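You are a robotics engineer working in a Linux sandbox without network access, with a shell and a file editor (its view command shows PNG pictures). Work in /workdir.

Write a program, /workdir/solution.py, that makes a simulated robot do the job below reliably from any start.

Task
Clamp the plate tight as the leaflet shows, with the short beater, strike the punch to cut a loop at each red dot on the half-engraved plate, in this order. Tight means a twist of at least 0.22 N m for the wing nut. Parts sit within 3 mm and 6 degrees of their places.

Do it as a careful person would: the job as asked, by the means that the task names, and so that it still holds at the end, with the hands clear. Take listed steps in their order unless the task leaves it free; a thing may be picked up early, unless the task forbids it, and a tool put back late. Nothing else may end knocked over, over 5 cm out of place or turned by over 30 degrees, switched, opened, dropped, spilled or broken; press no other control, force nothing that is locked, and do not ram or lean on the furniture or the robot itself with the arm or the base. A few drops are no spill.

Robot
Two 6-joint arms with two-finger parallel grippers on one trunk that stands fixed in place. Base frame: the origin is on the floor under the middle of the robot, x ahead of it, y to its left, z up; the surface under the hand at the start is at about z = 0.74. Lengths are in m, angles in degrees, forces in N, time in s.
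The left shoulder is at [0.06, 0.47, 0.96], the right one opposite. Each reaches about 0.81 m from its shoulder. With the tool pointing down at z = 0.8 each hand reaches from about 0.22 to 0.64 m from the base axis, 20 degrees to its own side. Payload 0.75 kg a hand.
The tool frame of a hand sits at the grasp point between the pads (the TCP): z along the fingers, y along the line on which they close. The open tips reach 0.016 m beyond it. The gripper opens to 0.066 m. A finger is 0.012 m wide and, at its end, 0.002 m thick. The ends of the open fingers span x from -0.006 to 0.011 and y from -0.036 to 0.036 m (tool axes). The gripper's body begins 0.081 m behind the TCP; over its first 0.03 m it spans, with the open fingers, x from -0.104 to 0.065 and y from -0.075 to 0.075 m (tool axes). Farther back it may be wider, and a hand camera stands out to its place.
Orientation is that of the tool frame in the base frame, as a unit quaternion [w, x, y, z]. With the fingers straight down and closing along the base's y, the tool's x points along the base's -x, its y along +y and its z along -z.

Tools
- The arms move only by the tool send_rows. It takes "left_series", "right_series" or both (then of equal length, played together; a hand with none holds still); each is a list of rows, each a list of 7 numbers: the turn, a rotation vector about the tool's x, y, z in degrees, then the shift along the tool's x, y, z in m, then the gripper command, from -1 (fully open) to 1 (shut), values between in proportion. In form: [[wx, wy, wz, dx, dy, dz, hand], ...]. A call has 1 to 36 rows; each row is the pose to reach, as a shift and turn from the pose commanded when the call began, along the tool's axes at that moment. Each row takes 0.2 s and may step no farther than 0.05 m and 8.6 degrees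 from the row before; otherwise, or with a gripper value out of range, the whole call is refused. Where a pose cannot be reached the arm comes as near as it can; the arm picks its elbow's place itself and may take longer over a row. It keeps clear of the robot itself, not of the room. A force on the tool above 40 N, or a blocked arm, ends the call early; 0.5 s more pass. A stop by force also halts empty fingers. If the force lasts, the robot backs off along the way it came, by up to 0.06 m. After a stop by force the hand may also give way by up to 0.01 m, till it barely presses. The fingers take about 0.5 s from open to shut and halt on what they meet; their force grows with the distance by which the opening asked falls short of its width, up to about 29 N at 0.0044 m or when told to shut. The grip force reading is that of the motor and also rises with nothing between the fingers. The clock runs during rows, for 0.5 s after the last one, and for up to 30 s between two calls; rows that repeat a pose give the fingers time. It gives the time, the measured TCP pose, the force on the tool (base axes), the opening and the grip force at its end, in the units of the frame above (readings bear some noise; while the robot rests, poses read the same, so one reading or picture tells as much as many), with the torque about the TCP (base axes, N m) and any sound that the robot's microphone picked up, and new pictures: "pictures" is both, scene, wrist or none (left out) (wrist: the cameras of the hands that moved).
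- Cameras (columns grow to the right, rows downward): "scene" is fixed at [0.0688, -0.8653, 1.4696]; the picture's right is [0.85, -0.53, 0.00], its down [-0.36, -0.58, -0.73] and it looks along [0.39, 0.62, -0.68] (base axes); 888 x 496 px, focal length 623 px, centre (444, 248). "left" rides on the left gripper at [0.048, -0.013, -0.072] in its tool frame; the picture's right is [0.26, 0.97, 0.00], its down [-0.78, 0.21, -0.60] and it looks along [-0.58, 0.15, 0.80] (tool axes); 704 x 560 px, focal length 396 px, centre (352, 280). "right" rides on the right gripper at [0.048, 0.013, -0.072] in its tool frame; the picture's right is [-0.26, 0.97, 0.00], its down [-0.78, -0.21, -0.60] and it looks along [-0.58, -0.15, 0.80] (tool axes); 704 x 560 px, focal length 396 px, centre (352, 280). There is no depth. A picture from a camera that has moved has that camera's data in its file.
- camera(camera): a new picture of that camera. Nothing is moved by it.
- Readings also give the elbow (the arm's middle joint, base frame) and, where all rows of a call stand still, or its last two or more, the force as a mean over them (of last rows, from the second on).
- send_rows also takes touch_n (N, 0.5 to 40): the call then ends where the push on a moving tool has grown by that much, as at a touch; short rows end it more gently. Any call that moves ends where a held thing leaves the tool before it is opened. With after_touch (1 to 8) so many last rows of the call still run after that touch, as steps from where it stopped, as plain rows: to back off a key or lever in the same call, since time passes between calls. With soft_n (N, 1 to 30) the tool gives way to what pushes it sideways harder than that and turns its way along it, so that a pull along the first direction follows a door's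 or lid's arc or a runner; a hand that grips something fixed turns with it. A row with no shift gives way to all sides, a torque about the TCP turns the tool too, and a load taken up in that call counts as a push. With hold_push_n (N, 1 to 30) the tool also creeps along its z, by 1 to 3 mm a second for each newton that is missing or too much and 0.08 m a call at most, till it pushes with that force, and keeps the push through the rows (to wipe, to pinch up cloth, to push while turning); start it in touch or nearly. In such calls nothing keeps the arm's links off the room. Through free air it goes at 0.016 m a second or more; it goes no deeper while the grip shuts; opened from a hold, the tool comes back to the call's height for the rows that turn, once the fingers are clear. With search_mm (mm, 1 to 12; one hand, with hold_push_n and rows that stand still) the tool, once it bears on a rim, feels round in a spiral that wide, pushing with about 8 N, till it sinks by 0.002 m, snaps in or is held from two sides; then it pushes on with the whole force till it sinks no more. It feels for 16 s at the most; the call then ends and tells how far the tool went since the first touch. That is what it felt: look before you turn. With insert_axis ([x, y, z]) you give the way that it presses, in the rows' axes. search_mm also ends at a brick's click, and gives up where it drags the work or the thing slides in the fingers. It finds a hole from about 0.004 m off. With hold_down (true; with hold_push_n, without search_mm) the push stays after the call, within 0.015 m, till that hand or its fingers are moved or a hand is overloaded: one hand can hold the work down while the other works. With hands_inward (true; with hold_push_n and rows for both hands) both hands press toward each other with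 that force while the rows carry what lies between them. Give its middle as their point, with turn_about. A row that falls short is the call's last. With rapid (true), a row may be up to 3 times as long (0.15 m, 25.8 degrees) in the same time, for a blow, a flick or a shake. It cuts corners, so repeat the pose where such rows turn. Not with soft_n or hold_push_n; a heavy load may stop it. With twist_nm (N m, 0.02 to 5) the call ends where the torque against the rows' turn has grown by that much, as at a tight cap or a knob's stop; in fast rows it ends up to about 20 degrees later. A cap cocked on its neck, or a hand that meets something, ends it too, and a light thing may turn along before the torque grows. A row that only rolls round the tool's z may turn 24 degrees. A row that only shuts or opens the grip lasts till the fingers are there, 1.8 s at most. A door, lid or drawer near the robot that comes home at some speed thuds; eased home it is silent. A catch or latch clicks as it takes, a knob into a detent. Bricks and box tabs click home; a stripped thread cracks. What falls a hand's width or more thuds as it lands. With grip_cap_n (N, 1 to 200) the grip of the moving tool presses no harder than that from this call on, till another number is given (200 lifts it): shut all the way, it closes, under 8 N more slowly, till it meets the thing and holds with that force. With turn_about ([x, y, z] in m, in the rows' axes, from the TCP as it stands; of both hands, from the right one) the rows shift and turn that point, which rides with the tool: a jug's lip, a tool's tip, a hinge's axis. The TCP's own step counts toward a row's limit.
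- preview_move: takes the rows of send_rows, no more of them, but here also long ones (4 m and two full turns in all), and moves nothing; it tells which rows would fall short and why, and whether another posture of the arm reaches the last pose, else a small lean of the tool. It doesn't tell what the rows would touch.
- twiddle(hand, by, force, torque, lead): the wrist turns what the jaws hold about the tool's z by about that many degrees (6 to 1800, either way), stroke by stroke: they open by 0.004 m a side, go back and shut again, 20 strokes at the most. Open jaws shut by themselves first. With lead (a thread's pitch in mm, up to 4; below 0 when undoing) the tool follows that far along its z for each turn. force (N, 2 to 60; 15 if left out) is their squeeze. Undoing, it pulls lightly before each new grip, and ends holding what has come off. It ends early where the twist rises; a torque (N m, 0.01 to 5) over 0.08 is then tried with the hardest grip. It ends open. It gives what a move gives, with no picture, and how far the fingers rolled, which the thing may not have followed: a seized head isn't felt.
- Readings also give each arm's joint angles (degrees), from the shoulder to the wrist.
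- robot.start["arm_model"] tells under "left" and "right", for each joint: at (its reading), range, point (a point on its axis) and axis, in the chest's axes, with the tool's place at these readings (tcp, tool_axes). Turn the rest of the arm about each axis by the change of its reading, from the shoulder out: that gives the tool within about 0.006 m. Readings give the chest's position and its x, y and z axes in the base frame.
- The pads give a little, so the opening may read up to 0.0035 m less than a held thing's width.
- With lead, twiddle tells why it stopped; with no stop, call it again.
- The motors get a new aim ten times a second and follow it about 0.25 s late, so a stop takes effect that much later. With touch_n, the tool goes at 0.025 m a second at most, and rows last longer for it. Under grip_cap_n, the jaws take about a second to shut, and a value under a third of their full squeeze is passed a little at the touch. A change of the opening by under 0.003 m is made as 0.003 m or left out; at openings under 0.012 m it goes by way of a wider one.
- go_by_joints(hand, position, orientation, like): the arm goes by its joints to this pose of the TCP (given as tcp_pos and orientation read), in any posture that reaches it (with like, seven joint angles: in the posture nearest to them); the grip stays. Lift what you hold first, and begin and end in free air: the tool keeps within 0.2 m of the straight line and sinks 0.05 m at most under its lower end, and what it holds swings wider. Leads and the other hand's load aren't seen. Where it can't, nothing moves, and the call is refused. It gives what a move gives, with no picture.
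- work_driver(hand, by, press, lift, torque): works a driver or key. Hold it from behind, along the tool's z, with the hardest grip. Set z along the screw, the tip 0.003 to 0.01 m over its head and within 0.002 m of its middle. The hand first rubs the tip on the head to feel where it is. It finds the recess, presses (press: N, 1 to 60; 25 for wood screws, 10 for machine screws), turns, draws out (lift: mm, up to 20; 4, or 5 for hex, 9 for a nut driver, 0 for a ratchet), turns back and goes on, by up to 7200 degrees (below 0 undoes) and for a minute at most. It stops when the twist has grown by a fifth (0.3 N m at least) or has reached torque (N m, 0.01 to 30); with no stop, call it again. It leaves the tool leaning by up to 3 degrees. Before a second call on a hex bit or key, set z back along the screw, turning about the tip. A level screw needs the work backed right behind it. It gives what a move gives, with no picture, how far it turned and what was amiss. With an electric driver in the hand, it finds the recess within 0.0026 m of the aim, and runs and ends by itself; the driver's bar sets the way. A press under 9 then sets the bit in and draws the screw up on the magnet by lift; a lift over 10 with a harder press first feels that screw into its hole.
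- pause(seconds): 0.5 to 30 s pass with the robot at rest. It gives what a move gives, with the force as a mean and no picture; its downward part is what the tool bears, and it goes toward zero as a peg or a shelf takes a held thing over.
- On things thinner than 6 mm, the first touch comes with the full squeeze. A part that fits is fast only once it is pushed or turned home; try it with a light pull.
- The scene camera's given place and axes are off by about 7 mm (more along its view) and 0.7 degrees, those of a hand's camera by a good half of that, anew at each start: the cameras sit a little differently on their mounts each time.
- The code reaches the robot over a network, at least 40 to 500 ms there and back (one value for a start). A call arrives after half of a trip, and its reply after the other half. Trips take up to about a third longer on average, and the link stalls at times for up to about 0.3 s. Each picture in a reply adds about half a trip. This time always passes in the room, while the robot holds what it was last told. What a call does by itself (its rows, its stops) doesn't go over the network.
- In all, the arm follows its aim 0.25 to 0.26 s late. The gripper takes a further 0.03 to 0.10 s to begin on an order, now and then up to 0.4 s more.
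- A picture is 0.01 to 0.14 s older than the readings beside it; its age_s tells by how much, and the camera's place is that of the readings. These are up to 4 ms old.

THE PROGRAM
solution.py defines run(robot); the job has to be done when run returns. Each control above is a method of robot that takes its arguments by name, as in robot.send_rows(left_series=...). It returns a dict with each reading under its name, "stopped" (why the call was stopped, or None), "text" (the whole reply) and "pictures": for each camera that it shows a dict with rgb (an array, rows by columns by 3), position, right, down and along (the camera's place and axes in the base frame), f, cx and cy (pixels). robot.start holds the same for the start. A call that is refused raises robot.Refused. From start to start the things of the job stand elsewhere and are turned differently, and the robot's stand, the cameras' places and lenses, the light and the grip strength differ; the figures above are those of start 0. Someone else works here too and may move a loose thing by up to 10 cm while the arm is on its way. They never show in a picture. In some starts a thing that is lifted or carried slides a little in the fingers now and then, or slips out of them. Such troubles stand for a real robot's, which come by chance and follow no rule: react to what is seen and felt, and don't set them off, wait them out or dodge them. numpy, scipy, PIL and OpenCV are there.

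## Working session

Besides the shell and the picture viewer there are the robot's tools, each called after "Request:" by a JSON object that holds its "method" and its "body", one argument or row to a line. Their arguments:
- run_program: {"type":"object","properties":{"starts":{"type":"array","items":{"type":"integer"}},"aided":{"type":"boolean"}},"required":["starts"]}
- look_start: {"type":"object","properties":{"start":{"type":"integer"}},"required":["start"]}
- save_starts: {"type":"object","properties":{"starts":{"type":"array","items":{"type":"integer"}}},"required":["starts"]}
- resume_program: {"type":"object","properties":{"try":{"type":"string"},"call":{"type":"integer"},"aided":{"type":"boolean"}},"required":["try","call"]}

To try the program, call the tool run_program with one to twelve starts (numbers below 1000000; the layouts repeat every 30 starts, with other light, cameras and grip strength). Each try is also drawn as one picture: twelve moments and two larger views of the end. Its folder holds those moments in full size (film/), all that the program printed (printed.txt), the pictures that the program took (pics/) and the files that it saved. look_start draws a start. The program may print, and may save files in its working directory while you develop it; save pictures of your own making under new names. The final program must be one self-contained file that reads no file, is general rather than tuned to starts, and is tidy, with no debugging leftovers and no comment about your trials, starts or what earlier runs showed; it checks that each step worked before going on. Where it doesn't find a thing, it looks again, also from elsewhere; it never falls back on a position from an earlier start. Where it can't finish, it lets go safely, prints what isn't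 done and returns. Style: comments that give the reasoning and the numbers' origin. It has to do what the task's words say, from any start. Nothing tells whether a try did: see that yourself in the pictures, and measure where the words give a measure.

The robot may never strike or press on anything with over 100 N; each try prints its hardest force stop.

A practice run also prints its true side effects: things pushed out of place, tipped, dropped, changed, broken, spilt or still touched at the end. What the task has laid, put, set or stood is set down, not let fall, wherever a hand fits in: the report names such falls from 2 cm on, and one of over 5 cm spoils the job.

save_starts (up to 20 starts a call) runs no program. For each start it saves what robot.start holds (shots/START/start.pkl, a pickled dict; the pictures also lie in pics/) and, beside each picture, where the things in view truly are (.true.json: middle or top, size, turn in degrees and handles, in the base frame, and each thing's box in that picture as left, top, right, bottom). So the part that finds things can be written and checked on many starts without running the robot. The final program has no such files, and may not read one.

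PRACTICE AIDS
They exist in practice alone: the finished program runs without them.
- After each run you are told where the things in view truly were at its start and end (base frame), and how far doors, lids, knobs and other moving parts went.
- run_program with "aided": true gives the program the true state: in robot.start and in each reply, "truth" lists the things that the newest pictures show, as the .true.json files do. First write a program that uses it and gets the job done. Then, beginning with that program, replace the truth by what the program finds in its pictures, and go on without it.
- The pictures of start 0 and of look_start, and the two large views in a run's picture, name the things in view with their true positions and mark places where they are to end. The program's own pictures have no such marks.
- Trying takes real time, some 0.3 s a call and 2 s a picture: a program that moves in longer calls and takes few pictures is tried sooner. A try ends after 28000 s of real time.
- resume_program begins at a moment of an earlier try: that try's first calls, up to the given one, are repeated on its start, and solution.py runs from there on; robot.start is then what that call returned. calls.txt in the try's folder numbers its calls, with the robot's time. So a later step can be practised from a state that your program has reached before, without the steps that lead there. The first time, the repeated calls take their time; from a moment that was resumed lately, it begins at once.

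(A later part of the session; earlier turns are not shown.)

```bash
cd /workdir; cat src/55_search.py src/60_plan.py src/65_places.py
```

```text
# ----------------------------------------------------------------------------------------------
# Finding things. Views are laid onto one level chart; there a coloured thing shows as its
# footprint and a metal one as the circle of its top. Each likely spot is then put to the test
# by fitting the thing's shape to the views.
# ----------------------------------------------------------------------------------------------

def worktop(block):
    """Corners of the table up to the leaflet's back; the block is screwed down on its middle line."""
    return pos(block)[:2] + np.array([[-0.22, -0.615], [0.38, 0.615]])


def resting(shape, T=np.eye(4)):
    """The turn T, with the shape's middle over the origin and its lowest point at height zero."""
    T = shift(-apply(T, shape.middle[None])[0]) @ T
    return shift(0, 0, -apply(T, shape.corners)[:, 2].min()) @ T


class Look:
    """How a sort of thing is recognised.

    `colour`: its redness and yellowness over the table's, and their spread (none for bare metal);
    `period`: the turn after which it looks the same; `rests`: the ways it lies on a level top.
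    """

    def __init__(self, count, shape, colour, period, *rests):
        self.count, self.shape, self.colour, self.period = count, shape, colour, period
        self.rests = [resting(shape, T) for T in rests or [np.eye(4)]]


LOOKS = {
    "stand": Look(1, STAND, (0.15, 0.26, 0.06), 0),
    "ring": Look(1, RING, (0.41, 0.36, 0.08), 0),
    "plate": Look(1, PLATE, None, 360),
    "beater": Look(1, BEATER, (0.26, 0.05, 0.09), 360),
    "strap": Look(3, STRAP, (-0.41, -0.43, 0.16), 180),
    "nut": Look(3, NUT, (0.18, 0.55, 0.16), 360, turn(0, 110), np.eye(4)),
    "anvil": Look(1, ANVIL, None, 0),
    "post": Look(3, POST, None, 0),
}


def correlate(values, kernel):
    return cv2.filter2D(values.astype(np.float32), -1, kernel.astype(np.float32), borderType=cv2.BORDER_CONSTANT)


def footprint(shape, T, cell):
    """A kernel that is positive under a shape and negative in a strip round it, each part summing to one."""
    n = int((shape.radius + 12 * MM) / cell)
    x, y = np.mgrid[-n:n + 1, -n:n + 1] * cell
    under = sum(solid.roof(T, x, y) for solid in shape.solids) > 0
    if shape.hollow and not shape.hollow[1]:
        under &= np.hypot(x, y) > shape.hollow[0] * MM
    away = cv2.distanceTransform((~under).astype(np.uint8), cv2.DIST_L2, 3) * cell
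    strip = (away > 4 * MM) & (away < 12 * MM)
    return under / under.sum() - 0.7 * strip / strip.sum()


def mosaic(chart, views, others, measure):
    """The mean over the views of some measure of their features, with zero where none sees the chart."""
    total, weight = 0, 0.01
    for view in views:
        F, seen = chart.lay(view, others)
        if seen.any():
            total, weight = total + measure(F - view.arm.table_colour) * seen, weight + seen
    return total / weight + np.zeros(chart.points.shape[:2])


def edge_directions(F):
    """Edges as complex numbers of twice their normal's angle, so that either contrast adds up."""
    F = cv2.GaussianBlur(F, (0, 0), 0.7) * [1, 2, 1.5]
    g = np.gradient(F, axis=0) + 1j * np.gradient(F, axis=1)
    return (g ** 2).sum(-1) / ((abs(g) ** 2).sum(-1) + 0.035 ** 2)


def likely_spots(views, look, rest, area, level, others):
    """Poses where a thing may lie in one way, the likeliest first."""
    height, margin = apply(rest, look.shape.corners)[:, 2].max(), np.array([[-0.02], [0.02]])
    if look.colour:
        chart = Chart(*area + margin, level + 0.7 * height, 2 * MM)
        like = mosaic(chart, views, others,
                      lambda F: np.exp(-0.5 * ((F[..., 1:] - look.colour[:2]) ** 2).sum(-1) / look.colour[2] ** 2))
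        yaws = np.arange(0, look.period, 10) if look.period else [0]
        scores = np.array([correlate(like, footprint(look.shape, turn(2, yaw) @ rest, chart.cell)) for yaw in yaws])
    else:
        chart, yaws = Chart(*area + margin, level + height - 0.5 * MM, 1.25 * MM), [0]
        edges = mosaic(chart, views, others, edge_directions)
        n = int(look.shape.radius / chart.cell) + 3
        x, y = np.mgrid[-n:n + 1, -n:n + 1] * chart.cell
        ring = np.exp(-0.5 * ((np.hypot(x, y) - look.shape.corners[:, 0].max()) / MM) ** 2)
        kernel = ring / ring.sum() * np.exp(2j * np.arctan2(y, x))
        scores = 1.5 * (correlate(edges.real, kernel.real) + correlate(edges.imag, kernel.imag))[None]
    score = scores.max(0) * ((chart.points[..., :2] > area[0]) & (chart.points[..., :2] < area[1])).all(-1)
    while score.max() > 0.12:
        at = np.unravel_index(np.argmax(score), score.shape)
        spot = chart.points[at]
        yield shift(spot[0], spot[1], level) @ turn(2, yaws[scores[:, at[0], at[1]].argmax()]) @ rest, score.max()
        score[np.linalg.norm(chart.points - spot, axis=-1) < min(look.shape.radius, 0.04)] = 0


def clearest(views, shape, T, others, count=3):
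    """The few views that show most of a thing."""
    def worth(view):
        points = apply(T, shape.corners[::len(shape.corners) // 24 + 1])
        shown = (view.inside(view.project(points), 4) & ~view.hidden(points, others)).mean()
        return max(shown - 0.3, 0) / np.linalg.norm(pos(view.camera) - points.mean(0))
    worths = np.array([worth(view) for view in views])
    return [views[k] for k in np.argsort(-worths)[:count] if worths[k] > 0]


def dots_heading(views, T):
    """The turn of a plate about its middle that brings its three dots onto the reddest spots."""
    turns = np.arange(0, 360, 2.0)
    points = apply(T @ turn(2, turns), DOTS).reshape(-1, 3)
    score = np.zeros(len(turns))
    for view in views:
        uv = view.project(points)
        red = cv2.dilate(features(view.image)[..., 1] - view.arm.table_colour[1], np.ones((7, 7)))
        score += (np.clip(sample(red, uv) - 0.35, -0.1, 0.3) * (view.inside(uv) & ~view.hidden(points))).reshape(-1, 3).sum(1)
    return turns[np.argmax(np.convolve(np.r_[score[-1], score, score[0]], np.ones(3), "valid"))], score.max()


def examine(views, name, guess, others):
    """The best fit of a thing near a guessed pose."""
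    look = LOOKS[name]
    views = clearest(views, look.shape, guess, others)
    if not views:
        return Fit(guess, 0.0, 0, None)
    prior = freedom([8, 8, 1.5], [0.5, 0.5, 15 if look.period else 0.01])
    reach = 7 * MM * views[0].f / np.linalg.norm(pos(views[0].camera) - pos(guess))
    reaches = np.round(np.geomspace(reach, 3, 5))
    middle = apply(guess, look.shape.middle[None])[0]
    if name == "plate":
        guess = fit_shape(views, look.shape, guess, prior, reaches, others).pose
        heading_, seen = dots_heading(views, guess)
        guess = guess @ turn(2, heading_)
        if seen < 0.3:
            return Fit(guess, 0.0, 0, None)
    elif name in ("nut", "beater"):
        # Their footprints say little about which way round they lie.
        starts = about(middle, turn(2, np.arange(0, 360, 30 if name == "nut" else 180))) @ guess
        guess = max((fit_shape(views[:2], look.shape, T, prior, reaches[::2], others) for T in starts),
                    key=lambda fit: fit.match).pose
    fit = fit_shape(views, look.shape, guess, prior, reaches, others)
    # Far from the block the views disagree by a millimetre or two, so each is judged on its own.
    near = freedom([1.5] * 3, [0.5, 0.5, 2])
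    fit.match = np.mean([fit_shape([view], look.shape, fit.pose, near, (5, 3), others).match for view in views])
    return fit


def search(views, name, standing, count, area, level=TABLE):
    """Up to `count` things of one sort that are not among those known to be standing there."""
    look = LOOKS[name]
    others = [(solid, T) for shape, T in standing for solid in shape.solids
              if apply(T, solid.corners)[:, 2].max() > level + 2 * MM]
    found = []
    for rest in look.rests:
        tried = 0
        for guess, score in likely_spots(views, look, rest, area, level, others):
            middle = apply(guess, look.shape.middle[None])[0]
            core = np.array([middle, [*middle[:2], level + 6 * MM]])
            if any(solid.depth(apply(inv(T), core)).min() < 4 * MM for solid, T in others):
                continue
            found.append(examine(views, name, guess, others))
            found[-1].score = score
            tried += 1
            if tried >= count + (8 if name == "post" else 2):
                break
    best = []
    for fit in sorted(found, key=lambda fit: -fit.match - 0.4 * fit.score):
        middle = pos(fit.pose @ shift(look.shape.middle))
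        if fit.match > 0.3 and all(np.linalg.norm(middle - pos(f.pose @ shift(look.shape.middle))) > 0.016 for f in best):
            best.append(fit)
    return best[:count]


def table_colour(views, block):
    """The table's features as one camera shows them; most of what is round the block is table."""
    chart = Chart(*worktop(block), TABLE, 0.01)
    beside = np.linalg.norm(chart.points - pos(block), axis=-1) > BLOCK.radius + 0.02
    return np.median(np.concatenate([F[seen & beside] for F, seen in map(chart.lay, views)]), 0)


def spot_leaflet(views, block):
    """The leaflet, which leans on a stand behind the block, by its white lower edge."""
    chart = Chart(pos(block)[:2] + (0.1, -0.42), pos(block)[:2] + (0.38, 0.42), TABLE + 4 * MM, 2 * MM)
    white = mosaic(chart, views, [(solid, block) for solid in BLOCK.solids],
                   lambda F: np.clip(F[..., 0] / 0.45, 0, 1) * (abs(F[..., 1] + 0.03) < 0.1) - 0.5)
    cells = np.stack(np.broadcast_arrays(*np.mgrid[-125:126, -125:126], 0), -1) * 2.0
    yaws, scores = np.arange(-24, 24.1, 1.5), []
    for yaw in yaws:
        x, y = np.moveaxis(cells @ turn(2, yaw)[:3, :3], -1, 0)[:2]
        kernel = (abs(x) < 20) * (abs(y) < 240) * np.where((x > 0) & (abs(y) < 210), 1, -1)
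        scores.append(correlate(white, kernel / abs(kernel).sum()))
    k = np.argmax(np.max(scores, (1, 2)))
    return shift(*chart.peak(scores[k])[:2], TABLE) @ turn(2, yaws[k]) if scores[k].max() > 0.1 else None


# ----------------------------------------------------------------------------------------------
# Planning. The far side of the block is at the very end of both arms' reach, so the way a part
# is taken decides whether it can be put there; where no grip suits both ends it is set down and
# taken anew.
# ----------------------------------------------------------------------------------------------

def disc(radius):
    return cv2.getStructuringElement(cv2.MORPH_ELLIPSE, (2 * radius + 1, 2 * radius + 1))


class Terrain:
    """The height of all that stands on the table, by the millimetre.

    What is above it can also be reached from straight above, so one test covers the way in too.
    """
    CORNER, SIZE = np.array([0.1, -0.85]), np.array([900, 1700])

    def __init__(self, things, aim=2):
        """`aim`: mm by which the hand may be off when it is lined up with care; else that is 7."""
        height = np.full(self.SIZE, TABLE, np.float32)
        for shape, T in [(TRUNK, np.eye(4))] + things:
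            for solid in shape.solids:
                cells = (apply(T, solid.corners)[:, :2] - self.CORNER) / MM
                low, high = (np.clip(c, 0, self.SIZE).astype(int) for c in (cells.min(0), cells.max(0) + 2))
                x, y = np.mgrid[low[0]:high[0], low[1]:high[1]] * MM + self.CORNER[:, None, None]
                top = solid.roof(T, x, y)
                if shape.hollow:
                    inside = np.hypot(x - T[0, 3], y - T[1, 3]) < shape.hollow[0] * MM
                    top[inside] = T[2, 3] + shape.hollow[1] * MM
                patch = height[low[0]:high[0], low[1]:high[1]]
                np.maximum(patch, top, out=patch)
        self.tight, self.wide = cv2.dilate(height, disc(aim)), cv2.dilate(height, disc(7))

    def gap(self, heights, T, points):
        """For each pose, how far the lowest of these points is above the ground under it."""
        gaps = []
        for first in range(0, len(T), 500):
            P = apply(T[first:first + 500].astype(np.float32), points.astype(np.float32))
            i, j = (np.clip((P[..., k] - self.CORNER[k]) / MM + 0.5, 0, self.SIZE[k] - 1).astype(int)
                    for k in (0, 1))
            gaps.append((P[..., 2] - heights[i, j]).min(-1))
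        return np.concatenate(gaps) if gaps else np.zeros(0)


FINGER_SKIN = cover(FINGER, 5 * MM)
BODY_SKIN = np.concatenate([cover(solid, 14 * MM) for solid in HAND_BODY])


def finger_points(*openings):
    return np.concatenate([apply(T, FINGER_SKIN) for opening in openings for T in both_fingers(opening)])


def pose_costs(side, T, terrain, openings, lift=0.04):
    """How awkward each tool pose is: about 0 with room all round, infinite if it cannot be had."""
    flat = T.reshape(-1, 4, 4)
    costs = np.full(len(flat), np.inf)
    # At full stretch a degree of shoulder or elbow is worth under a millimetre, which `posture` makes up for.
    spare = np.array([0, -1.3, 4, 0, 0, 0])
    room = joint_room(ik(side, flat) + spare)
    k = np.flatnonzero(room > 1.5)
    room = np.minimum(room[k], joint_room(ik(side, shift(lift * EZ) @ flat[k]) + spare) + 1)
    k, room = k[room > 1.5], room[room > 1.5]
    fingers = finger_points(*openings)
    corners = np.concatenate([solid.corners for solid in HAND_BODY])
    for heights, points, least in ((terrain.tight, corners, 2), (terrain.tight, fingers, 0.4),
                                   (terrain.wide, BODY_SKIN, 2)):
        gap = terrain.gap(heights, flat[k], points)
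        k, room, gap = (a[gap > least * MM] for a in (k, room, gap))
    costs[k] = (2 * np.exp(-room / 7) + np.exp(-gap / (6 * MM))
                + 0.8 * (terrain.gap(terrain.wide, flat[k], fingers) < 0))
    return costs.reshape(T.shape[:-2])


def pinch(point, yaw, pitch, depth):
    """Tool pose that has `point` (mm) between the pads, `depth` mm beyond the TCP."""
    return shift(np.array(point) * MM) @ pointing(yaw, pitch) @ shift(-PAD_X, 0, -depth * MM)


def settling(shape, lean=0, rest=np.eye(4)):
    """A part that is put down leaning about x rocks on its lowest edge into a rest: both poses."""
    put, settled = resting(shape, turn(0, lean) @ rest), resting(shape, rest)
    edge = shape.corners[apply(put, shape.corners)[:, 2] < 0.1 * MM].mean(0)
    return put, shift(apply(put - settled, edge[None])[0] * [1, 1, 0]) @ settled


class Kind:
    """How a sort of part is handled.

    `grips`: (tool pose in the part's frame, cost); `width`: what the fingers span in them;
    `alike`: turns that leave it looking the same; `rests`: the ways to put it on the table;
    `play`: mm and degrees by which it may sit off the grip, along and about the tool's axes.
    """

    def __init__(self, name, shape, mass, width, grips, alike, rests=None, play=((3, 1, 3), (2, 6, 2))):
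        self.name, self.shape, self.mass, self.width = name, shape, mass, width * MM
        self.grips, self.grip_costs = (np.array(column) for column in zip(*grips))
        self.alike, self.rests = np.reshape(alike, (-1, 4, 4)), rests or [settling(shape)]
        self.play, self.held_shape = play, shape
        self.wide = min(self.width + 14 * MM, MAX_OPENING)      # opening on the way to it
        self.loose = self.width + 5 * MM                        # opening that lets it go
        self.exact = True

    def rough(self, pose):
        """Grips for a part that no hand can take squarely: the open fingers straddle it askew,
        and turn it as they shut. That is good enough to bring it nearer."""
        foot = shift(*apply(pose, self.shape.middle[None])[0, :2], apply(pose, self.shape.corners)[:, 2].min())
        lying = inv(foot) @ pose
        closing = (lying @ self.alike[:, None] @ self.grips[::3])[..., :3, 1].reshape(-1, 3)
        grips = []
        for yaw in range(0, 360, 6):
            askew = np.degrees(np.arccos(min(abs(closing[:, :2] @ polar(1, yaw + 90)).max(), 1)))
            grips += [(inv(lying) @ pinch((*polar(along, yaw), z), yaw, p, 15),
                       steep(p) + (askew / 45) ** 2 + (along / 12) ** 2 + (z - 5) / 3)
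                      for p in PITCHES[4:] for along in (0, -5, -10) for z in (5, 6.5)]
        rough = Kind(self.name, self.shape, self.mass, 8, grips, np.eye(4), [(lying, lying)])
        rough.wide, rough.loose, rough.exact = MAX_OPENING, MAX_OPENING, False
        return rough


ROUND = turn(2, np.arange(0, 360, 7.5))
HALF_TURN = turn(2, [0, 180])
PITCHES = (-40, -30, -20, -10, 0, 10, 20, 30, 38, 44, 48, 52, 56, 60)


def steep(pitch):
    """A steep hand is the stiffest. Tipped backward, its camera looks straight down and misses the foot."""
    return (pitch / 55) ** 2 + max(-pitch, 0) / 25


KINDS = {kind.name: kind for kind in (
    Kind("anvil", ANVIL, 0.28, 50, [(pinch((0, 0, z), 0, p, 10), steep(p) + (z - 13) / 4)
                                    for p in PITCHES for z in (13, 14.5, 16)], ROUND),
    Kind("ring", RING, 0.1, 17.5, [(pinch((0, 63.2, 12.5), yaw, p, 11), 3 * steep(p))
                                   for p in PITCHES[1:8] for yaw in (0, 180)], ROUND),
    Kind("plate", PLATE, 0.35, 4, [(turn(2, a) @ shift(0, 82 * MM, 20 * MM) @ turn(0, -lean) @ pinch((0, 0, 0), yaw, p, 8),
                                    3 * steep(p) + abs(lean - 12) / 15)
                                   for a in range(0, 360, 6) for p in (-20, 0, 20) for yaw in (0, 180)
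                                   for lean in (4, 12)], np.eye(4),
         play=((0.7, 0.7, 0.05), (0.1, 0.1, 1))),   # only a short arc of its rim is seen in the hand
    Kind("post", POST, 0.08, 18, [(pinch((0, 0, z), 0, p, d), steep(p) + (z - 27) / 20 + (d - 6) / 12)
                                  for p in PITCHES for z, d in ((27, 6), (33, 9), (36, 12))], ROUND),
    Kind("strap", STRAP, 0.05, 18, [(pinch((x, 0, z), 0, p, 11), steep(p) + (x / 25) ** 2 + (z - 7) / 5)
                                    for p in PITCHES for x in (-26, -18, -9, 0, 9, 18) for z in (7, 8.5)], HALF_TURN),
    Kind("nut", NUT, 0.03, 41, [(pinch((0, 0, 18), 90, p, d), (d - 7) / 8)
                                for p in range(-115, 116, 5) for d in (7, 13, 15)], HALF_TURN,
         [settling(NUT, a) for a in (0, 20, -20, 28, -28)] + 2 * [settling(NUT, 0, turn(0, 110))]),
)}


class Station:
    """A place where a part is taken or put: for each arm and grip, the best way to hold it there."""

    def __init__(self, kind, poses, terrain, openings, slack=None):
        """`poses`: the part's poses that will do; `slack`: what each costs beyond the rest."""
        self.poses = (np.reshape(poses, (-1, 1, 4, 4)) @ kind.alike).reshape(-1, 4, 4)
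        tools = self.poses[None] @ kind.grips[:, None]
        costs = np.array([pose_costs(side, tools, terrain, openings) for side in SIDES])
        costs += 0.5 * (angle_between(tools[..., :3, 2], -EZ) / 55) ** 2
        if slack is not None:
            costs += np.repeat(slack, len(kind.alike))
        self.choice, self.costs = costs.argmin(-1), costs.min(-1)
        self.least = (self.costs + kind.grip_costs).min()
        self.settle = None                      # on the table: how the part moves once it is let go


class Move:
    """One arm takes a part at one pose and puts it at another, in one grip."""

    def __init__(self, kind, first, second):
        costs = first.costs + second.costs + kind.grip_costs
        best = np.unravel_index(np.argmin(costs), costs.shape)
        self.cost, self.side, self.grip = costs[best], SIDES[best[0]], kind.grips[best[1]]
        self.start, self.end = first.poses[first.choice[best]], second.poses[second.choice[best]]
        self.kind, self.settle = kind, second.settle


def parking_stations(kind, terrain, block, rng):
    """Random free patches of the table, each as a place to put a part and a place to take it from."""
    room = int(kind.shape.radius / MM) + 16     # a finger still fits beside its neighbours
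    patch = disc(room) > 0
    for _ in range(20000):
        spot = rng.uniform((worktop(block)[0, 0] + room * MM, -0.48), (0.6, 0.45))
        if rng.random() < 0.4:
            spot[1] = rng.normal(0, 0.12)       # both arms reach the middle
        i, j = ((spot - terrain.CORNER) / MM).astype(int)
        heights = terrain.tight[i - room:i + room + 1, j - room:j + room + 1]
        if heights.shape == patch.shape and heights[patch].max() < TABLE + MM:
            site = shift(*spot, TABLE) @ turn(2, rng.uniform(0, 360))
            put, settled = site @ np.array(kind.rests[rng.integers(len(kind.rests))])
            station = Station(kind, put, terrain, (kind.width, kind.loose))
            station.settle, station.settled = settled @ inv(put), settled
            if np.isfinite(station.least):
                yield station


REGRASP = 2.5                                   # cost of setting a part down on the way


def plan_move(kind, start, goal, terrain, block, rng):
    """The first move of the cheapest chain that brings a part from one station to another."""
    best = Move(kind, start, goal)
    cost, stops = best.cost, []
    for put in parking_stations(kind, terrain, block, rng):
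        if cost < start.least + goal.least + REGRASP + 0.03 * len(stops) or len(stops) >= 250:
            break
        put.again = Station(kind, put.settled, terrain, (kind.width, kind.wide))
        put.reach, put.rest = Move(kind, start, put), Move(kind, put.again, goal).cost + REGRASP
        chains = [(put, put.rest)]
        for other in stops:
            chains += [(a, (a.again.costs + b.costs + kind.grip_costs).min() + REGRASP + b.rest)
                       for a, b in ((put, other), (other, put))]
        for first, rest in chains:
            if first.reach.cost + rest < cost:
                best, cost = first.reach, first.reach.cost + rest
        stops.append(put)
    best.total, best.searched = cost, len(stops)
    return best if np.isfinite(cost) else None


def plan_fetch(kind, pose, terrain, with_part, block, rng):
    """A move in a rough grip that brings a part to a patch where the right or left hand has it easy."""
    kind = kind.rough(pose)
    start = Station(kind, pose, with_part, (kind.wide,))
    if not np.isfinite(start.least):
        return None
    # Only the best few grips are tried at the patches.
    keep = np.argsort((start.costs + kind.grip_costs).min(0))[:12]
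    kind.grips, kind.grip_costs = kind.grips[keep], kind.grip_costs[keep]
    start = Station(kind, pose, with_part, (kind.wide,))
    moves = []
    for put in itertools.islice(parking_stations(kind, terrain, block, rng), 80):
        move = Move(kind, start, put)
        reach = np.linalg.norm((pos(move.end) - SHOULDER[move.side])[:2])
        move.cost += (3 * np.linalg.norm(pos(move.end) - pos(pose)) + 20 * max(reach - 0.5, 0)
                      + abs(heading((move.end @ inv(pose))[:3, 0])) / 200)
        moves.append(move)
    best = min(moves, key=lambda move: move.cost, default=None)
    return best if best and np.isfinite(best.cost) else None


# ----------------------------------------------------------------------------------------------
# The clamp as the leaflet shows it, in the block's frame and in the leaflet's order. Of three
# like parts the far one comes first, while the hand can still lean over the near places.
# ----------------------------------------------------------------------------------------------

class Place:
    """Where a part belongs. `entry`: how many mm over that it meets the rim or stud that guides it;
    nothing guides the plate."""

    def __init__(self, name, station, radius, height, entry):
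        self.name, self.entry = name, entry * MM
        self.pose = turn(2, station) @ shift(radius * MM, 0, height * MM)
        self.thing = None

    def choices(self):
        """The poses in which the part may be brought, and what each costs."""
        if self.name == "nut":
            return self.pose @ turn(2, np.arange(0, 180, 7.5)), None
        if self.name == "post":
            # The far one is reached only with the stud between the fingers and the hand close over
            # the plate's rim. Half way in it is guided enough to be let go.
            rises, spins = np.repeat([0, 2.5, 5], 3), np.tile([0, 2.5, 5], 3)
            return self.pose @ shift(0, 0, rises * MM) @ turn(2, spins), rises / 8
        return self.pose, None

    def met_by(self, pose):
        """Whether a part at this pose is in place, by two thirds of the 3 mm and 6 degrees allowed."""
        off = inv(self.pose) @ pose
        period = {"plate": 360, "strap": 180}.get(self.name)
        slanted = min(angle_between(off[:3, 2], [EZ, -EZ]))
        dbg("met", self.name, pos(off) * 1e3, slanted, heading(off[:3, 0]))
        if self.name == "nut":                  # it hangs loosely on its stud as yet
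            return np.linalg.norm(pos(off)) < 4 * MM and slanted < 10
        # Heights are seen less well from above; a part that rests on a rim is at least 4.7 mm too high.
        return (np.linalg.norm(pos(off)[:2]) < 2.2 * MM and pos(off)[2] < 3 * MM and slanted < 4
                and not (period and abs(wrap(heading(off[:3, 0]), period)) > 4))


STRAP_TOP, NUT_LOOSE = 52, 59.3                 # mm; a nut slides down its stud that far by itself


def leaflet_places():
    return ([Place("anvil", 0, 0, 0, 5.3), Place("ring", 0, 0, 0, 4.7), Place("plate", 0, 0, 12, 0)]
            + [Place("post", a, SOCKET_CIRCLE, 0, SOCKET_HEIGHT) for a in STATIONS]
            + [Place("strap", a, STUD_CIRCLE, 40, STUD_HEIGHT - 40) for a in STATIONS]
            + [Place("nut", a, STUD_CIRCLE, NUT_LOOSE + 1, STUD_HEIGHT - NUT_LOOSE - 1) for a in STATIONS])
```

```bash
cd /workdir; cat src/70_shop.py src/75_handle.py
```

```text
# ----------------------------------------------------------------------------------------------
# The workplace: what stands where, and safe ways between postures
# ----------------------------------------------------------------------------------------------

PARKED = np.array([0, -25, 115, 0, 80, 0.0])    # folded back, high over the arm's own side
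# Swing of the hand from the way it reaches, pitch, lean and distance of the views of the block.
CALIBRATION_VIEWS = [(-20, -5, 0, 0.4), (-58, 5, 10, 0.29), (68, -10, -20, 0.25), (-12, 15, -10, 0.21),
                     (-95, -15, 15, 0.23)]
# Middles of the views of the table (y towards the arm's own side); they overlap by half.
SWEEP = [(0.66, 0.14), (0.68, 0.33), (0.62, 0.52), (0.42, 0.54), (0.42, 0.38), (0.4, 0.2)]


class Thing:
    def __init__(self, name, shape, pose):
        self.name, self.shape, self.pose = name, shape, pose
        self.placed = False

    @property
    def middle(self):
        return apply(self.pose, self.shape.middle[None])[0]


def hand_skin(arm, opening):
    """Points on a hand and on what it holds, in the tool's frame."""
    load = [arm.hold.load] if arm.hold else []
    return np.concatenate([BODY_SKIN, finger_points(opening)[::3], *load])


class Shop:
    def __init__(self, robot):
        self.arms = {side: Arm(robot, side) for side in SIDES}
        self.calibration = Calibration(self.arms)
        self.things = []
        self.waiting, self.in_the_way = None, []    # an arm that stays over the block, and its shapes
        self.rng = np.random.default_rng(0)

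    @property
    def block(self):
        return self.calibration.block

    def standing(self, *without):
        block = [] if self.block is None else [(BLOCK, self.block)]
        without += tuple(arm.hold.thing for arm in self.arms.values() if arm.hold)
        return block + [(t.shape, t.pose) for t in self.things if t not in without]

    def named(self, name):
        return [thing for thing in self.things if thing.name == name]

    def in_stand(self, punch):
        held = any(arm.hold and arm.hold.thing is punch for arm in self.arms.values())
        return not held and np.linalg.norm(pos(punch.pose) - pos(self.named("stand")[0].pose)) < 0.02

    def terrain(self, *without):
        return Terrain(self.standing(*without) + self.in_the_way)

    def solids(self, near, *without, block=True):
        """What may hide something near a point from a hand camera."""
        return [(solid, T) for shape, T in self.standing(*without)[not block:] for solid in shape.solids
                if np.linalg.norm(apply(T, shape.middle[None])[0] - near) < shape.radius + 0.25]

    def park(self, arm):
        if abs(arm.q - PARKED).max() > 5:
            self.travel(arm, PARKED)

    def end_waiting(self):
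        """Frees the arm that stays over the block, once the other is out of its way."""
        for arm in self.arms.values():
            if self.waiting not in (None, arm):
                self.park(arm)
        self.waiting, self.in_the_way = None, []

    def travel(self, arm, goal, terrain=None, margin=0.02):
        """Goes up, across and down to a posture, no higher than is needed to clear everything."""
        for other in self.arms.values():
            if other not in (arm, self.waiting) and abs(goal - PARKED).max() > 5:
                self.park(other)
        terrain, skin = terrain or self.terrain(), hand_skin(arm, arm.opening)
        start, end = arm.tool, fk(arm.side, goal)
        best, best_gap = None, -np.inf
        for height in TABLE + np.array([0, 0.08, 0.11, 0.14, 0.17, 0.21, 0.26, 0.32]):
            up, down = (shift(max(height - T[2, 3], 0) * EZ) @ T for T in (start, end))
            first = arm.line(start, up, 0.04) if height > start[2, 3] else [arm.q]
            last = [goal]
            for k in range(int(np.ceil((down[2, 3] - end[2, 3]) / 0.04))):
                last.insert(0, posture(arm.side, shift(min(0.04 * k + 0.04, height - end[2, 3]) * EZ) @ end, last[0]))
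            across = fk(arm.side, np.linspace(first[-1], last[0], 40))
            gap = terrain.gap(terrain.wide, across, skin).min()
            if gap > best_gap:
                best, best_gap = first + last, gap
            if gap > margin:
                break
        if best_gap < 0:
            raise Failed("there is no clear way for the arm")
        arm.follow(best, 0.03 if arm.hold else 0.044)

    # -- looking about --

    def peek(self, arm, target, distance, swing=0.0, pitch=-15, lean=0.0):
        """A view of a point from some distance, with the hand swung round by so many degrees."""
        outward = unit((target - SHOULDER[arm.side]) * [1, 1, 0])
        T = viewpoint(arm, target, distance, heading(outward) + swing, pitch, lean)
        terrain, skin = self.terrain(), hand_skin(arm, MAX_OPENING)
        # What is too far for a view from above is looked at more and more from the side.
        for tip in range(0, 70, 3):
            tipped = about(target, twist(np.r_[0, 0, 0, np.radians(tip) * np.cross(outward, EZ)])) @ T
            if joint_room(ik(arm.side, tipped)) > 3 and terrain.gap(terrain.wide, tipped[None], skin)[0] > 0.03:
                self.travel(arm, ik(arm.side, tipped), terrain)
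                return [arm.look()]
        return []

    def calibrate(self, arm):
        """Looks at the block from postures that differ in every joint, till five views agree."""
        views, sighted, side = [], 0, np.sign(-SHOULDER[arm.side][1])
        for k, (swing, pitch, lean, distance) in enumerate(2 * CALIBRATION_VIEWS):
            known = self.block is not None
            target = pos(self.block) if known else np.array([0.47, 0, BLOCK_TOP])
            for view in self.peek(arm, target, distance + 0.01 * k, side * (swing + 4 * k), pitch, side * lean):
                views.append(view)
                fit = spot_block(view, target if known else None)
                if fit:
                    self.calibration.add(view, fit)
                    sighted += 1
            if sighted >= 5 or (sighted == 4 and k >= 4):
                break
        if sighted < 3:
            raise Failed(f"the {arm.side} camera does not find the block")
        mount = spot_fingers(views)
        if mount:
            self.calibration.mounts[arm.side] = mount
            self.calibration.solve()
        return views

    def sweep(self, arm, swing=0.0):
        """Views that cover an arm's half of the table; shut fingers hide less of them."""
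        arm.open_to(0)
        side = np.sign(SHOULDER[arm.side][1])
        return [view for x, y in SWEEP for view in self.peek(arm, np.array([x, side * y, TABLE]), 0.34, swing)]

    def nearest_arm(self, point):
        return self.arms["left" if point[1] > 0 else "right"]

    def find(self, name, count, views, near=None):
        """Poses of things not yet known. Doubtful ones get a closer look, missing ones a wider search."""
        for attempt in range(6):
            close = near is not None and attempt < 3
            area = worktop(self.block)
            if close:
                area = np.clip([near[:2] - 0.16, near[:2] + 0.16], *area)
            fits = search(views, name, self.standing(), count, area)
            doubtful = [fit for fit in fits if fit.match < (0.48 if attempt else 0.6)]
            dbg("find", name, attempt, [round(f.match, 2) for f in fits])
            if len(fits) == count and not doubtful:
                return [fit.pose for fit in fits]
            swing = (70, -70, 0)[attempt % 3]
            for fit in doubtful:
                views += self.peek(self.nearest_arm(pos(fit.pose)), pos(fit.pose), 0.2, swing, 0)
            if close:
                views += self.peek(self.nearest_arm(near), near, 0.33, swing)
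            elif len(fits) < count or attempt % 2:
                for arm in self.arms.values():
                    views += self.sweep(arm, swing)
        raise Failed(f"a {name} was not found")

    def survey(self):
        """Calibrates both arms and finds everything on the table."""
        for arm in self.arms.values():
            arm.sync(PARKED)
        views = []
        for arm in reversed(self.arms.values()):
            own = self.calibrate(arm)
            own += self.sweep(arm)
            arm.table_colour = table_colour(own, self.block)
            views += own
        for view in views:
            view.locate()
        leaflet = spot_leaflet(views, self.block)
        if leaflet is not None:
            self.things.append(Thing("leaflet", LEAFLET, leaflet))
        for name, look in LOOKS.items():
            self.things += [Thing(name, look.shape, T) for T in self.find(name, look.count, views)]
            if name == "stand":
                self.things.append(Thing("punch", PUNCH, self.things[-1].pose @ shift(0, 0, PUNCH_IN_STAND)))

    def find_again(self, thing):
        """Looks for a thing that was moved or has slipped away, first round where it was."""
        near, arm = thing.middle, self.nearest_arm(thing.middle)
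        gone = [thing] + [t for t in self.named("punch") if thing.name == "stand" and self.in_stand(t)]
        self.things = [t for t in self.things if t not in gone]
        arm.open_to(0)
        try:
            before, thing.pose = thing.pose, self.find(thing.name, 1, self.peek(arm, near, 0.33), near)[0]
            for punch in gone[1:]:
                punch.pose = shift(pos(thing.pose) - pos(before)) @ punch.pose
        finally:
            self.things += gone


# ----------------------------------------------------------------------------------------------
# Taking and putting. The hand's camera sees both the part and its place, so what is corrected
# is the gap between the two, in which the arm's own errors cancel.
# ----------------------------------------------------------------------------------------------

def imagined(arm, tool, opening):
    """The view that a hand's camera would have from a tool pose; only its geometry is of use."""
    view = copy.copy(arm.view)
    view.tool, view.camera, view.opening = tool, tool @ arm.mount, opening
    return view


def lookout(shop, arm, thing, tool, terrain):
    """A posture a little back from and over a tool pose, with a good view of a thing."""
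    best, best_score = None, -np.inf
    opening = arm.opening if arm.hold else MAX_OPENING
    skin = hand_skin(arm, opening)
    others, top = shop.solids(thing.middle, thing), apply(thing.pose, thing.shape.corners)[:, 2].max()
    # A hand that lies nearly level with its camera underneath has to bow to see the table.
    for bow in (0, 25, 45):
        for back, up in itertools.product((0, 0.025, 0.05, 0.08), (0.02, 0.04, 0.07, 0.1, 0.13)):
            q = posture(arm.side, shift(up * EZ) @ tool @ shift(0, 0, -back) @ turn(1, bow), ik(arm.side, tool))
            T = fk(arm.side, q)
            # The hand stays above the thing's top, in case it has been moved under it.
            if terrain.gap(terrain.wide, T[None], skin)[0] > 4 * MM and apply(T, skin)[:, 2].min() > top + 3 * MM:
                view = imagined(arm, T, opening)
                points = apply(thing.pose, outline(view, thing.shape, thing.pose, 12)[0])
                score = (view.inside(view.project(points), 15) & ~view.hidden(points, others)).mean() - 2 * (back + up)
                if score > best_score:
                    best, best_score = q, score
        if best_score > 0.4:
            break
    if best is None:
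        raise Failed(f"there is no room to look at the {thing.name}")
    return best


def refit(shop, views, thing, stray=6, reaches=(22, 14, 8, 5, 3, 3)):
    """Fits a thing that stands on a level top to new views of it."""
    spin = 0.01 if thing.name in ("anvil", "ring", "post", "stand", "punch") else stray
    lean = 3 if thing.name == "punch" else 0.5  # it has that much play in its stand
    return fit_shape(views, thing.shape, thing.pose, freedom([stray, stray, 1.5], [lean, lean, spin]),
                     reaches, shop.solids(thing.middle, thing))


class Hold:
    """A thing in a hand. `grip` is the tool's pose in the thing's frame."""

    def __init__(self, shop, arm, thing, kind, grip):
        self.shop, self.arm, self.thing, self.kind, self.grip = shop, arm, thing, kind, grip
        self.skin = np.concatenate([cover(solid, 8 * MM) for solid in thing.shape.solids])
        self.origin = thing.pose                # where it was taken

    @property
    def pose(self):
        return self.arm.tool @ inv(self.grip)

    @property
    def load(self):
        """Points of the thing in the tool's frame."""
        return apply(inv(self.grip), self.skin)

    @property
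    def firm(self):
        """Whether the thing still keeps the fingers apart; the pads give by up to 3.5 mm."""
        return self.arm.opening > self.kind.width * 0.6 - 2 * MM

    def check(self):
        if not self.firm:
            raise Lost(f"the {self.thing.name} is not in the hand")

    def measure(self, view):
        """Sees how the thing sits in the fingers: it can slide along the pads and pivot between them."""
        self.check()
        guess = view.tool @ inv(self.grip)
        # The fit turns the thing about its own origin, so the pivot between the pads is moved there.
        A = np.eye(6)
        A[:3, 3:] = np.cross(np.eye(3), pos(view.tool) - pos(guess)).T * -1
        prior = freedom(*self.kind.play, view.tool)
        fits = []
        for pivot, slide in [(0, 0)] + [(a, 0) for a in (-4, 4, -8, 8, -12, 12, -17, 17, -22, 22)] + [(0, 5), (0, 10)]:
            start = shift(-slide * MM * EZ) @ view.tool @ turn(1, pivot) @ inv(self.grip)
            fits.append(fit_shape([view], self.kind.held_shape, start, A.T @ prior @ A, (24, 16, 10, 6, 4, 3, 3)))
            if fits[-1].match > 0.65:
                break
        # Only a clearly better fit is believed over the one that stays near the last grip.
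        fit = max(fits, key=lambda fit: fit.match + 0.15 * (fit is fits[0]))
        if fit.match > 0.45:
            self.grip = inv(fit.pose) @ view.tool
        return fit

    def carry(self, pose):
        """Takes the thing to a pose in free air."""
        goal = posture(self.arm.side, pose @ self.grip, self.arm.q, pos(inv(self.grip)))
        self.shop.travel(self.arm, goal)
        self.check()

    def line_up(self, pose, height, tolerance=0.6 * MM):
        return self.arm.line_up(pose @ self.grip, height, pos(inv(self.grip)), tolerance)

    def above(self, pose):
        """How far the thing is over a pose, where the fingers hold it."""
        return self.arm.tool[2, 3] - (pose @ self.grip)[2, 3]

    def release(self, rise=0.04):
        arm = self.arm
        self.thing.pose = self.pose
        arm.load = 0.0
        arm.relax()
        arm.set_grip(self.kind.loose)
        arm.hold = None
        arm.rise(rise)


def take(shop, thing, move, lift=0.03, views=()):
    """Takes a thing as planned, after a last look at it. If that upsets the plan, it gives None."""
    arm, kind, terrain = shop.arms[move.side], move.kind, shop.terrain()
    tool = move.start @ move.grip
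    arm.open_to(MAX_OPENING)
    shop.travel(arm, lookout(shop, arm, thing, tool, terrain), terrain)
    view = arm.look()
    fit = refit(shop, [view, *views], thing)
    dbg("take", thing, view, fit)
    if fit.match < 0.45:
        raise Moved(thing)
    change = fit.pose @ inv(thing.pose)
    thing.pose = change @ move.start
    if np.linalg.norm(pos(change @ tool) - pos(tool)) > 7 * MM or abs(heading(change[:3, 0])) > 8:
        return None
    tool = change @ tool
    above = shift(0.03 * EZ) @ tool
    arm.open_to(kind.wide)
    hover = arm.dipped(posture(arm.side, tool, arm.q), -7 * MM)
    arm.follow(arm.line(arm.tool, above) + arm.line(above, fk(arm.side, hover)), 0.012)
    arm.descend(arm.line_up(tool, 7 * MM, tolerance=1.2 * MM))
    dbg("at", untwist(arm.tool @ inv(tool))[3:] * 57, (pos(arm.tool) - pos(tool)) * 1e3)
    arm.set_grip(0)
    arm.hold = Hold(shop, arm, thing, kind, inv(thing.pose) @ arm.tool)
    dbg("width", arm.opening)
    arm.hold.check()
    arm.load = kind.mass
    arm.rise(lift, 0.01)
    arm.hold.check()
    return arm.hold


def set_down(hold, pose, settle=np.eye(4)):
    """Puts a thing down on a level top; `settle` is how it will move once it is let go."""
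    arm, thing = hold.arm, hold.thing
    hold.carry(shift(0.02 * EZ) @ pose)
    if hold.kind.exact:
        view = arm.look()
        fit = hold.measure(view)
        dbg("held", hold.thing, view, fit)
    arm.descend(hold.line_up(pose, 8 * MM, 3 * MM), 2.5 * MM)
    dbg("down", hold.above(pose) * 1e3)
    hold.release()
    thing.pose = shift((pos(thing.pose) - pos(pose)) * [1, 1, 0]) @ settle @ pose
    if not hold.kind.exact:
        hold.shop.find_again(thing)


def align(hold, goal, entry):
    """Brings a thing just over its place (block frame) by sight. Gives that place as this arm sees it,
    and the posture in which the thing enters it."""
    shop, arm, thing = hold.shop, hold.arm, hold.thing
    site, spread = shop.block, inv(freedom([2.5] * 3, [0.5] * 3))
    hold.carry(shift((entry + 0.03) * EZ) @ site @ goal)
    for k in range(4):
        view = arm.look()
        held = hold.measure(view)
        others = shop.solids(hold.pose[:3, 3], thing, block=False) + [(s, hold.pose) for s in thing.shape.solids]
        fit = fit_shape([view], BLOCK_CLOSE, site, inv(spread), (12, 8, 5, 3, 3), others)
        if fit.match > 0.45:
            site, spread = fit.pose, inv(fit.information)
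        spread = spread + inv(freedom([0.4] * 3, [0.1] * 3))
        before = arm.q
        landing = hold.line_up(shift(max(entry - MM, 0) * EZ) @ site @ goal, (7 if entry else 11) * MM)
        dbg("align", thing, view, held, fit, pos(inv(shop.block) @ site) * 1e3, pos(inv(hold.grip)) * 1e3)
        if k and abs(arm.q - before).max() < 0.6:
            break
    return site @ goal, landing


def press_to(hold, seat, depth):
    """Pushes a thing down till it is no more than `depth` over its seat, feeling round if it catches."""
    for radius in (1.5, 2.5, 3.5, 4.5):
        dbg("press", hold.above(seat) * 1e3, depth * 1e3, hold.arm.force, (pos(hold.pose) - pos(seat))[:2] * 1e3)
        if hold.above(seat) < depth:
            return True
        hold.arm.stir(radius * MM)
    return hold.above(seat) < depth


def insert(hold, goal, entry):
    """Puts a thing into its place; `entry` is the height over that at which it could catch on a rim."""
    arm = hold.arm
    for attempt in range(4):
        seat, landing = align(hold, goal, entry)
        # 5 mm of overtravel press with 5 to 15 N, depending on the arm's reach.
        arm.descend(landing, np.clip(entry, 2.5 * MM, 5 * MM))
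        entered = not entry or press_to(hold, seat, max(entry - 2.8 * MM, 2.2 * MM))
        while entry and entered and hold.above(seat) > 1.2 * MM:
            before = hold.above(seat)
            down = min(before + 3 * MM, 8 * MM)
            arm.drive(arm.q, arm.line(arm.tool, shift(0, 0, -down) @ arm.tool, 0.004), 0.003)
            entered = press_to(hold, seat, max(before - 2 * MM, 2.8 * MM))
            if before < 3.5 * MM:
                break
        if entered:
            dbg("seat", hold.above(seat) * 1e3, arm.force)
            return hold.release()
        arm.rise(entry + 0.01 - hold.above(seat), 0.006)
    raise Failed(f"the {hold.thing.name} does not go into its place")


def inspect(shop, arm, thing, play):
    """Sees how a thing sits on the block, by fitting both to the same views; gives its pose there.

    `play`: mm by which its place lets it stray sideways.
    """
    arm.open_to(MAX_OPENING)
    pose, seen = thing.pose, 0
    prior = freedom([play, play, 3], [3, 3, 5 if LOOKS[thing.name].period else 0.01])
    for swing in (None, 0, 60, -60):
        for view in [arm.look()] if swing is None else shop.peek(arm, thing.middle, 0.2, swing, 10):
            site = fit_shape([view], BLOCK_CLOSE, shop.block, freedom([2] * 3, [0.4] * 3), (10, 7, 5, 3, 3),
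                             shop.solids(thing.middle, block=False))
            error = site.pose @ inv(shop.block) if site.match > 0.4 else np.eye(4)
            fit = fit_shape([view], thing.shape, error @ pose, prior, (14, 9, 6, 4, 3, 3), shop.solids(thing.middle, thing))
            spread = np.sqrt(np.diag(inv(fit.information)))
            dbg("inspect", thing, view, fit, site, spread * ([1e3] * 3 + [57] * 3))
            if fit.match > 0.45:
                pose, prior, seen = inv(error) @ fit.pose, fit.information, seen + 1
                if spread[:3].max() < 1.1 * MM and spread[5] < np.radians(2):
                    thing.pose = pose
                    return inv(shop.block) @ pose
    if seen < 2:
        raise Lost(f"the {thing.name} is not seen in its place")
    thing.pose = pose
    return inv(shop.block) @ pose
```

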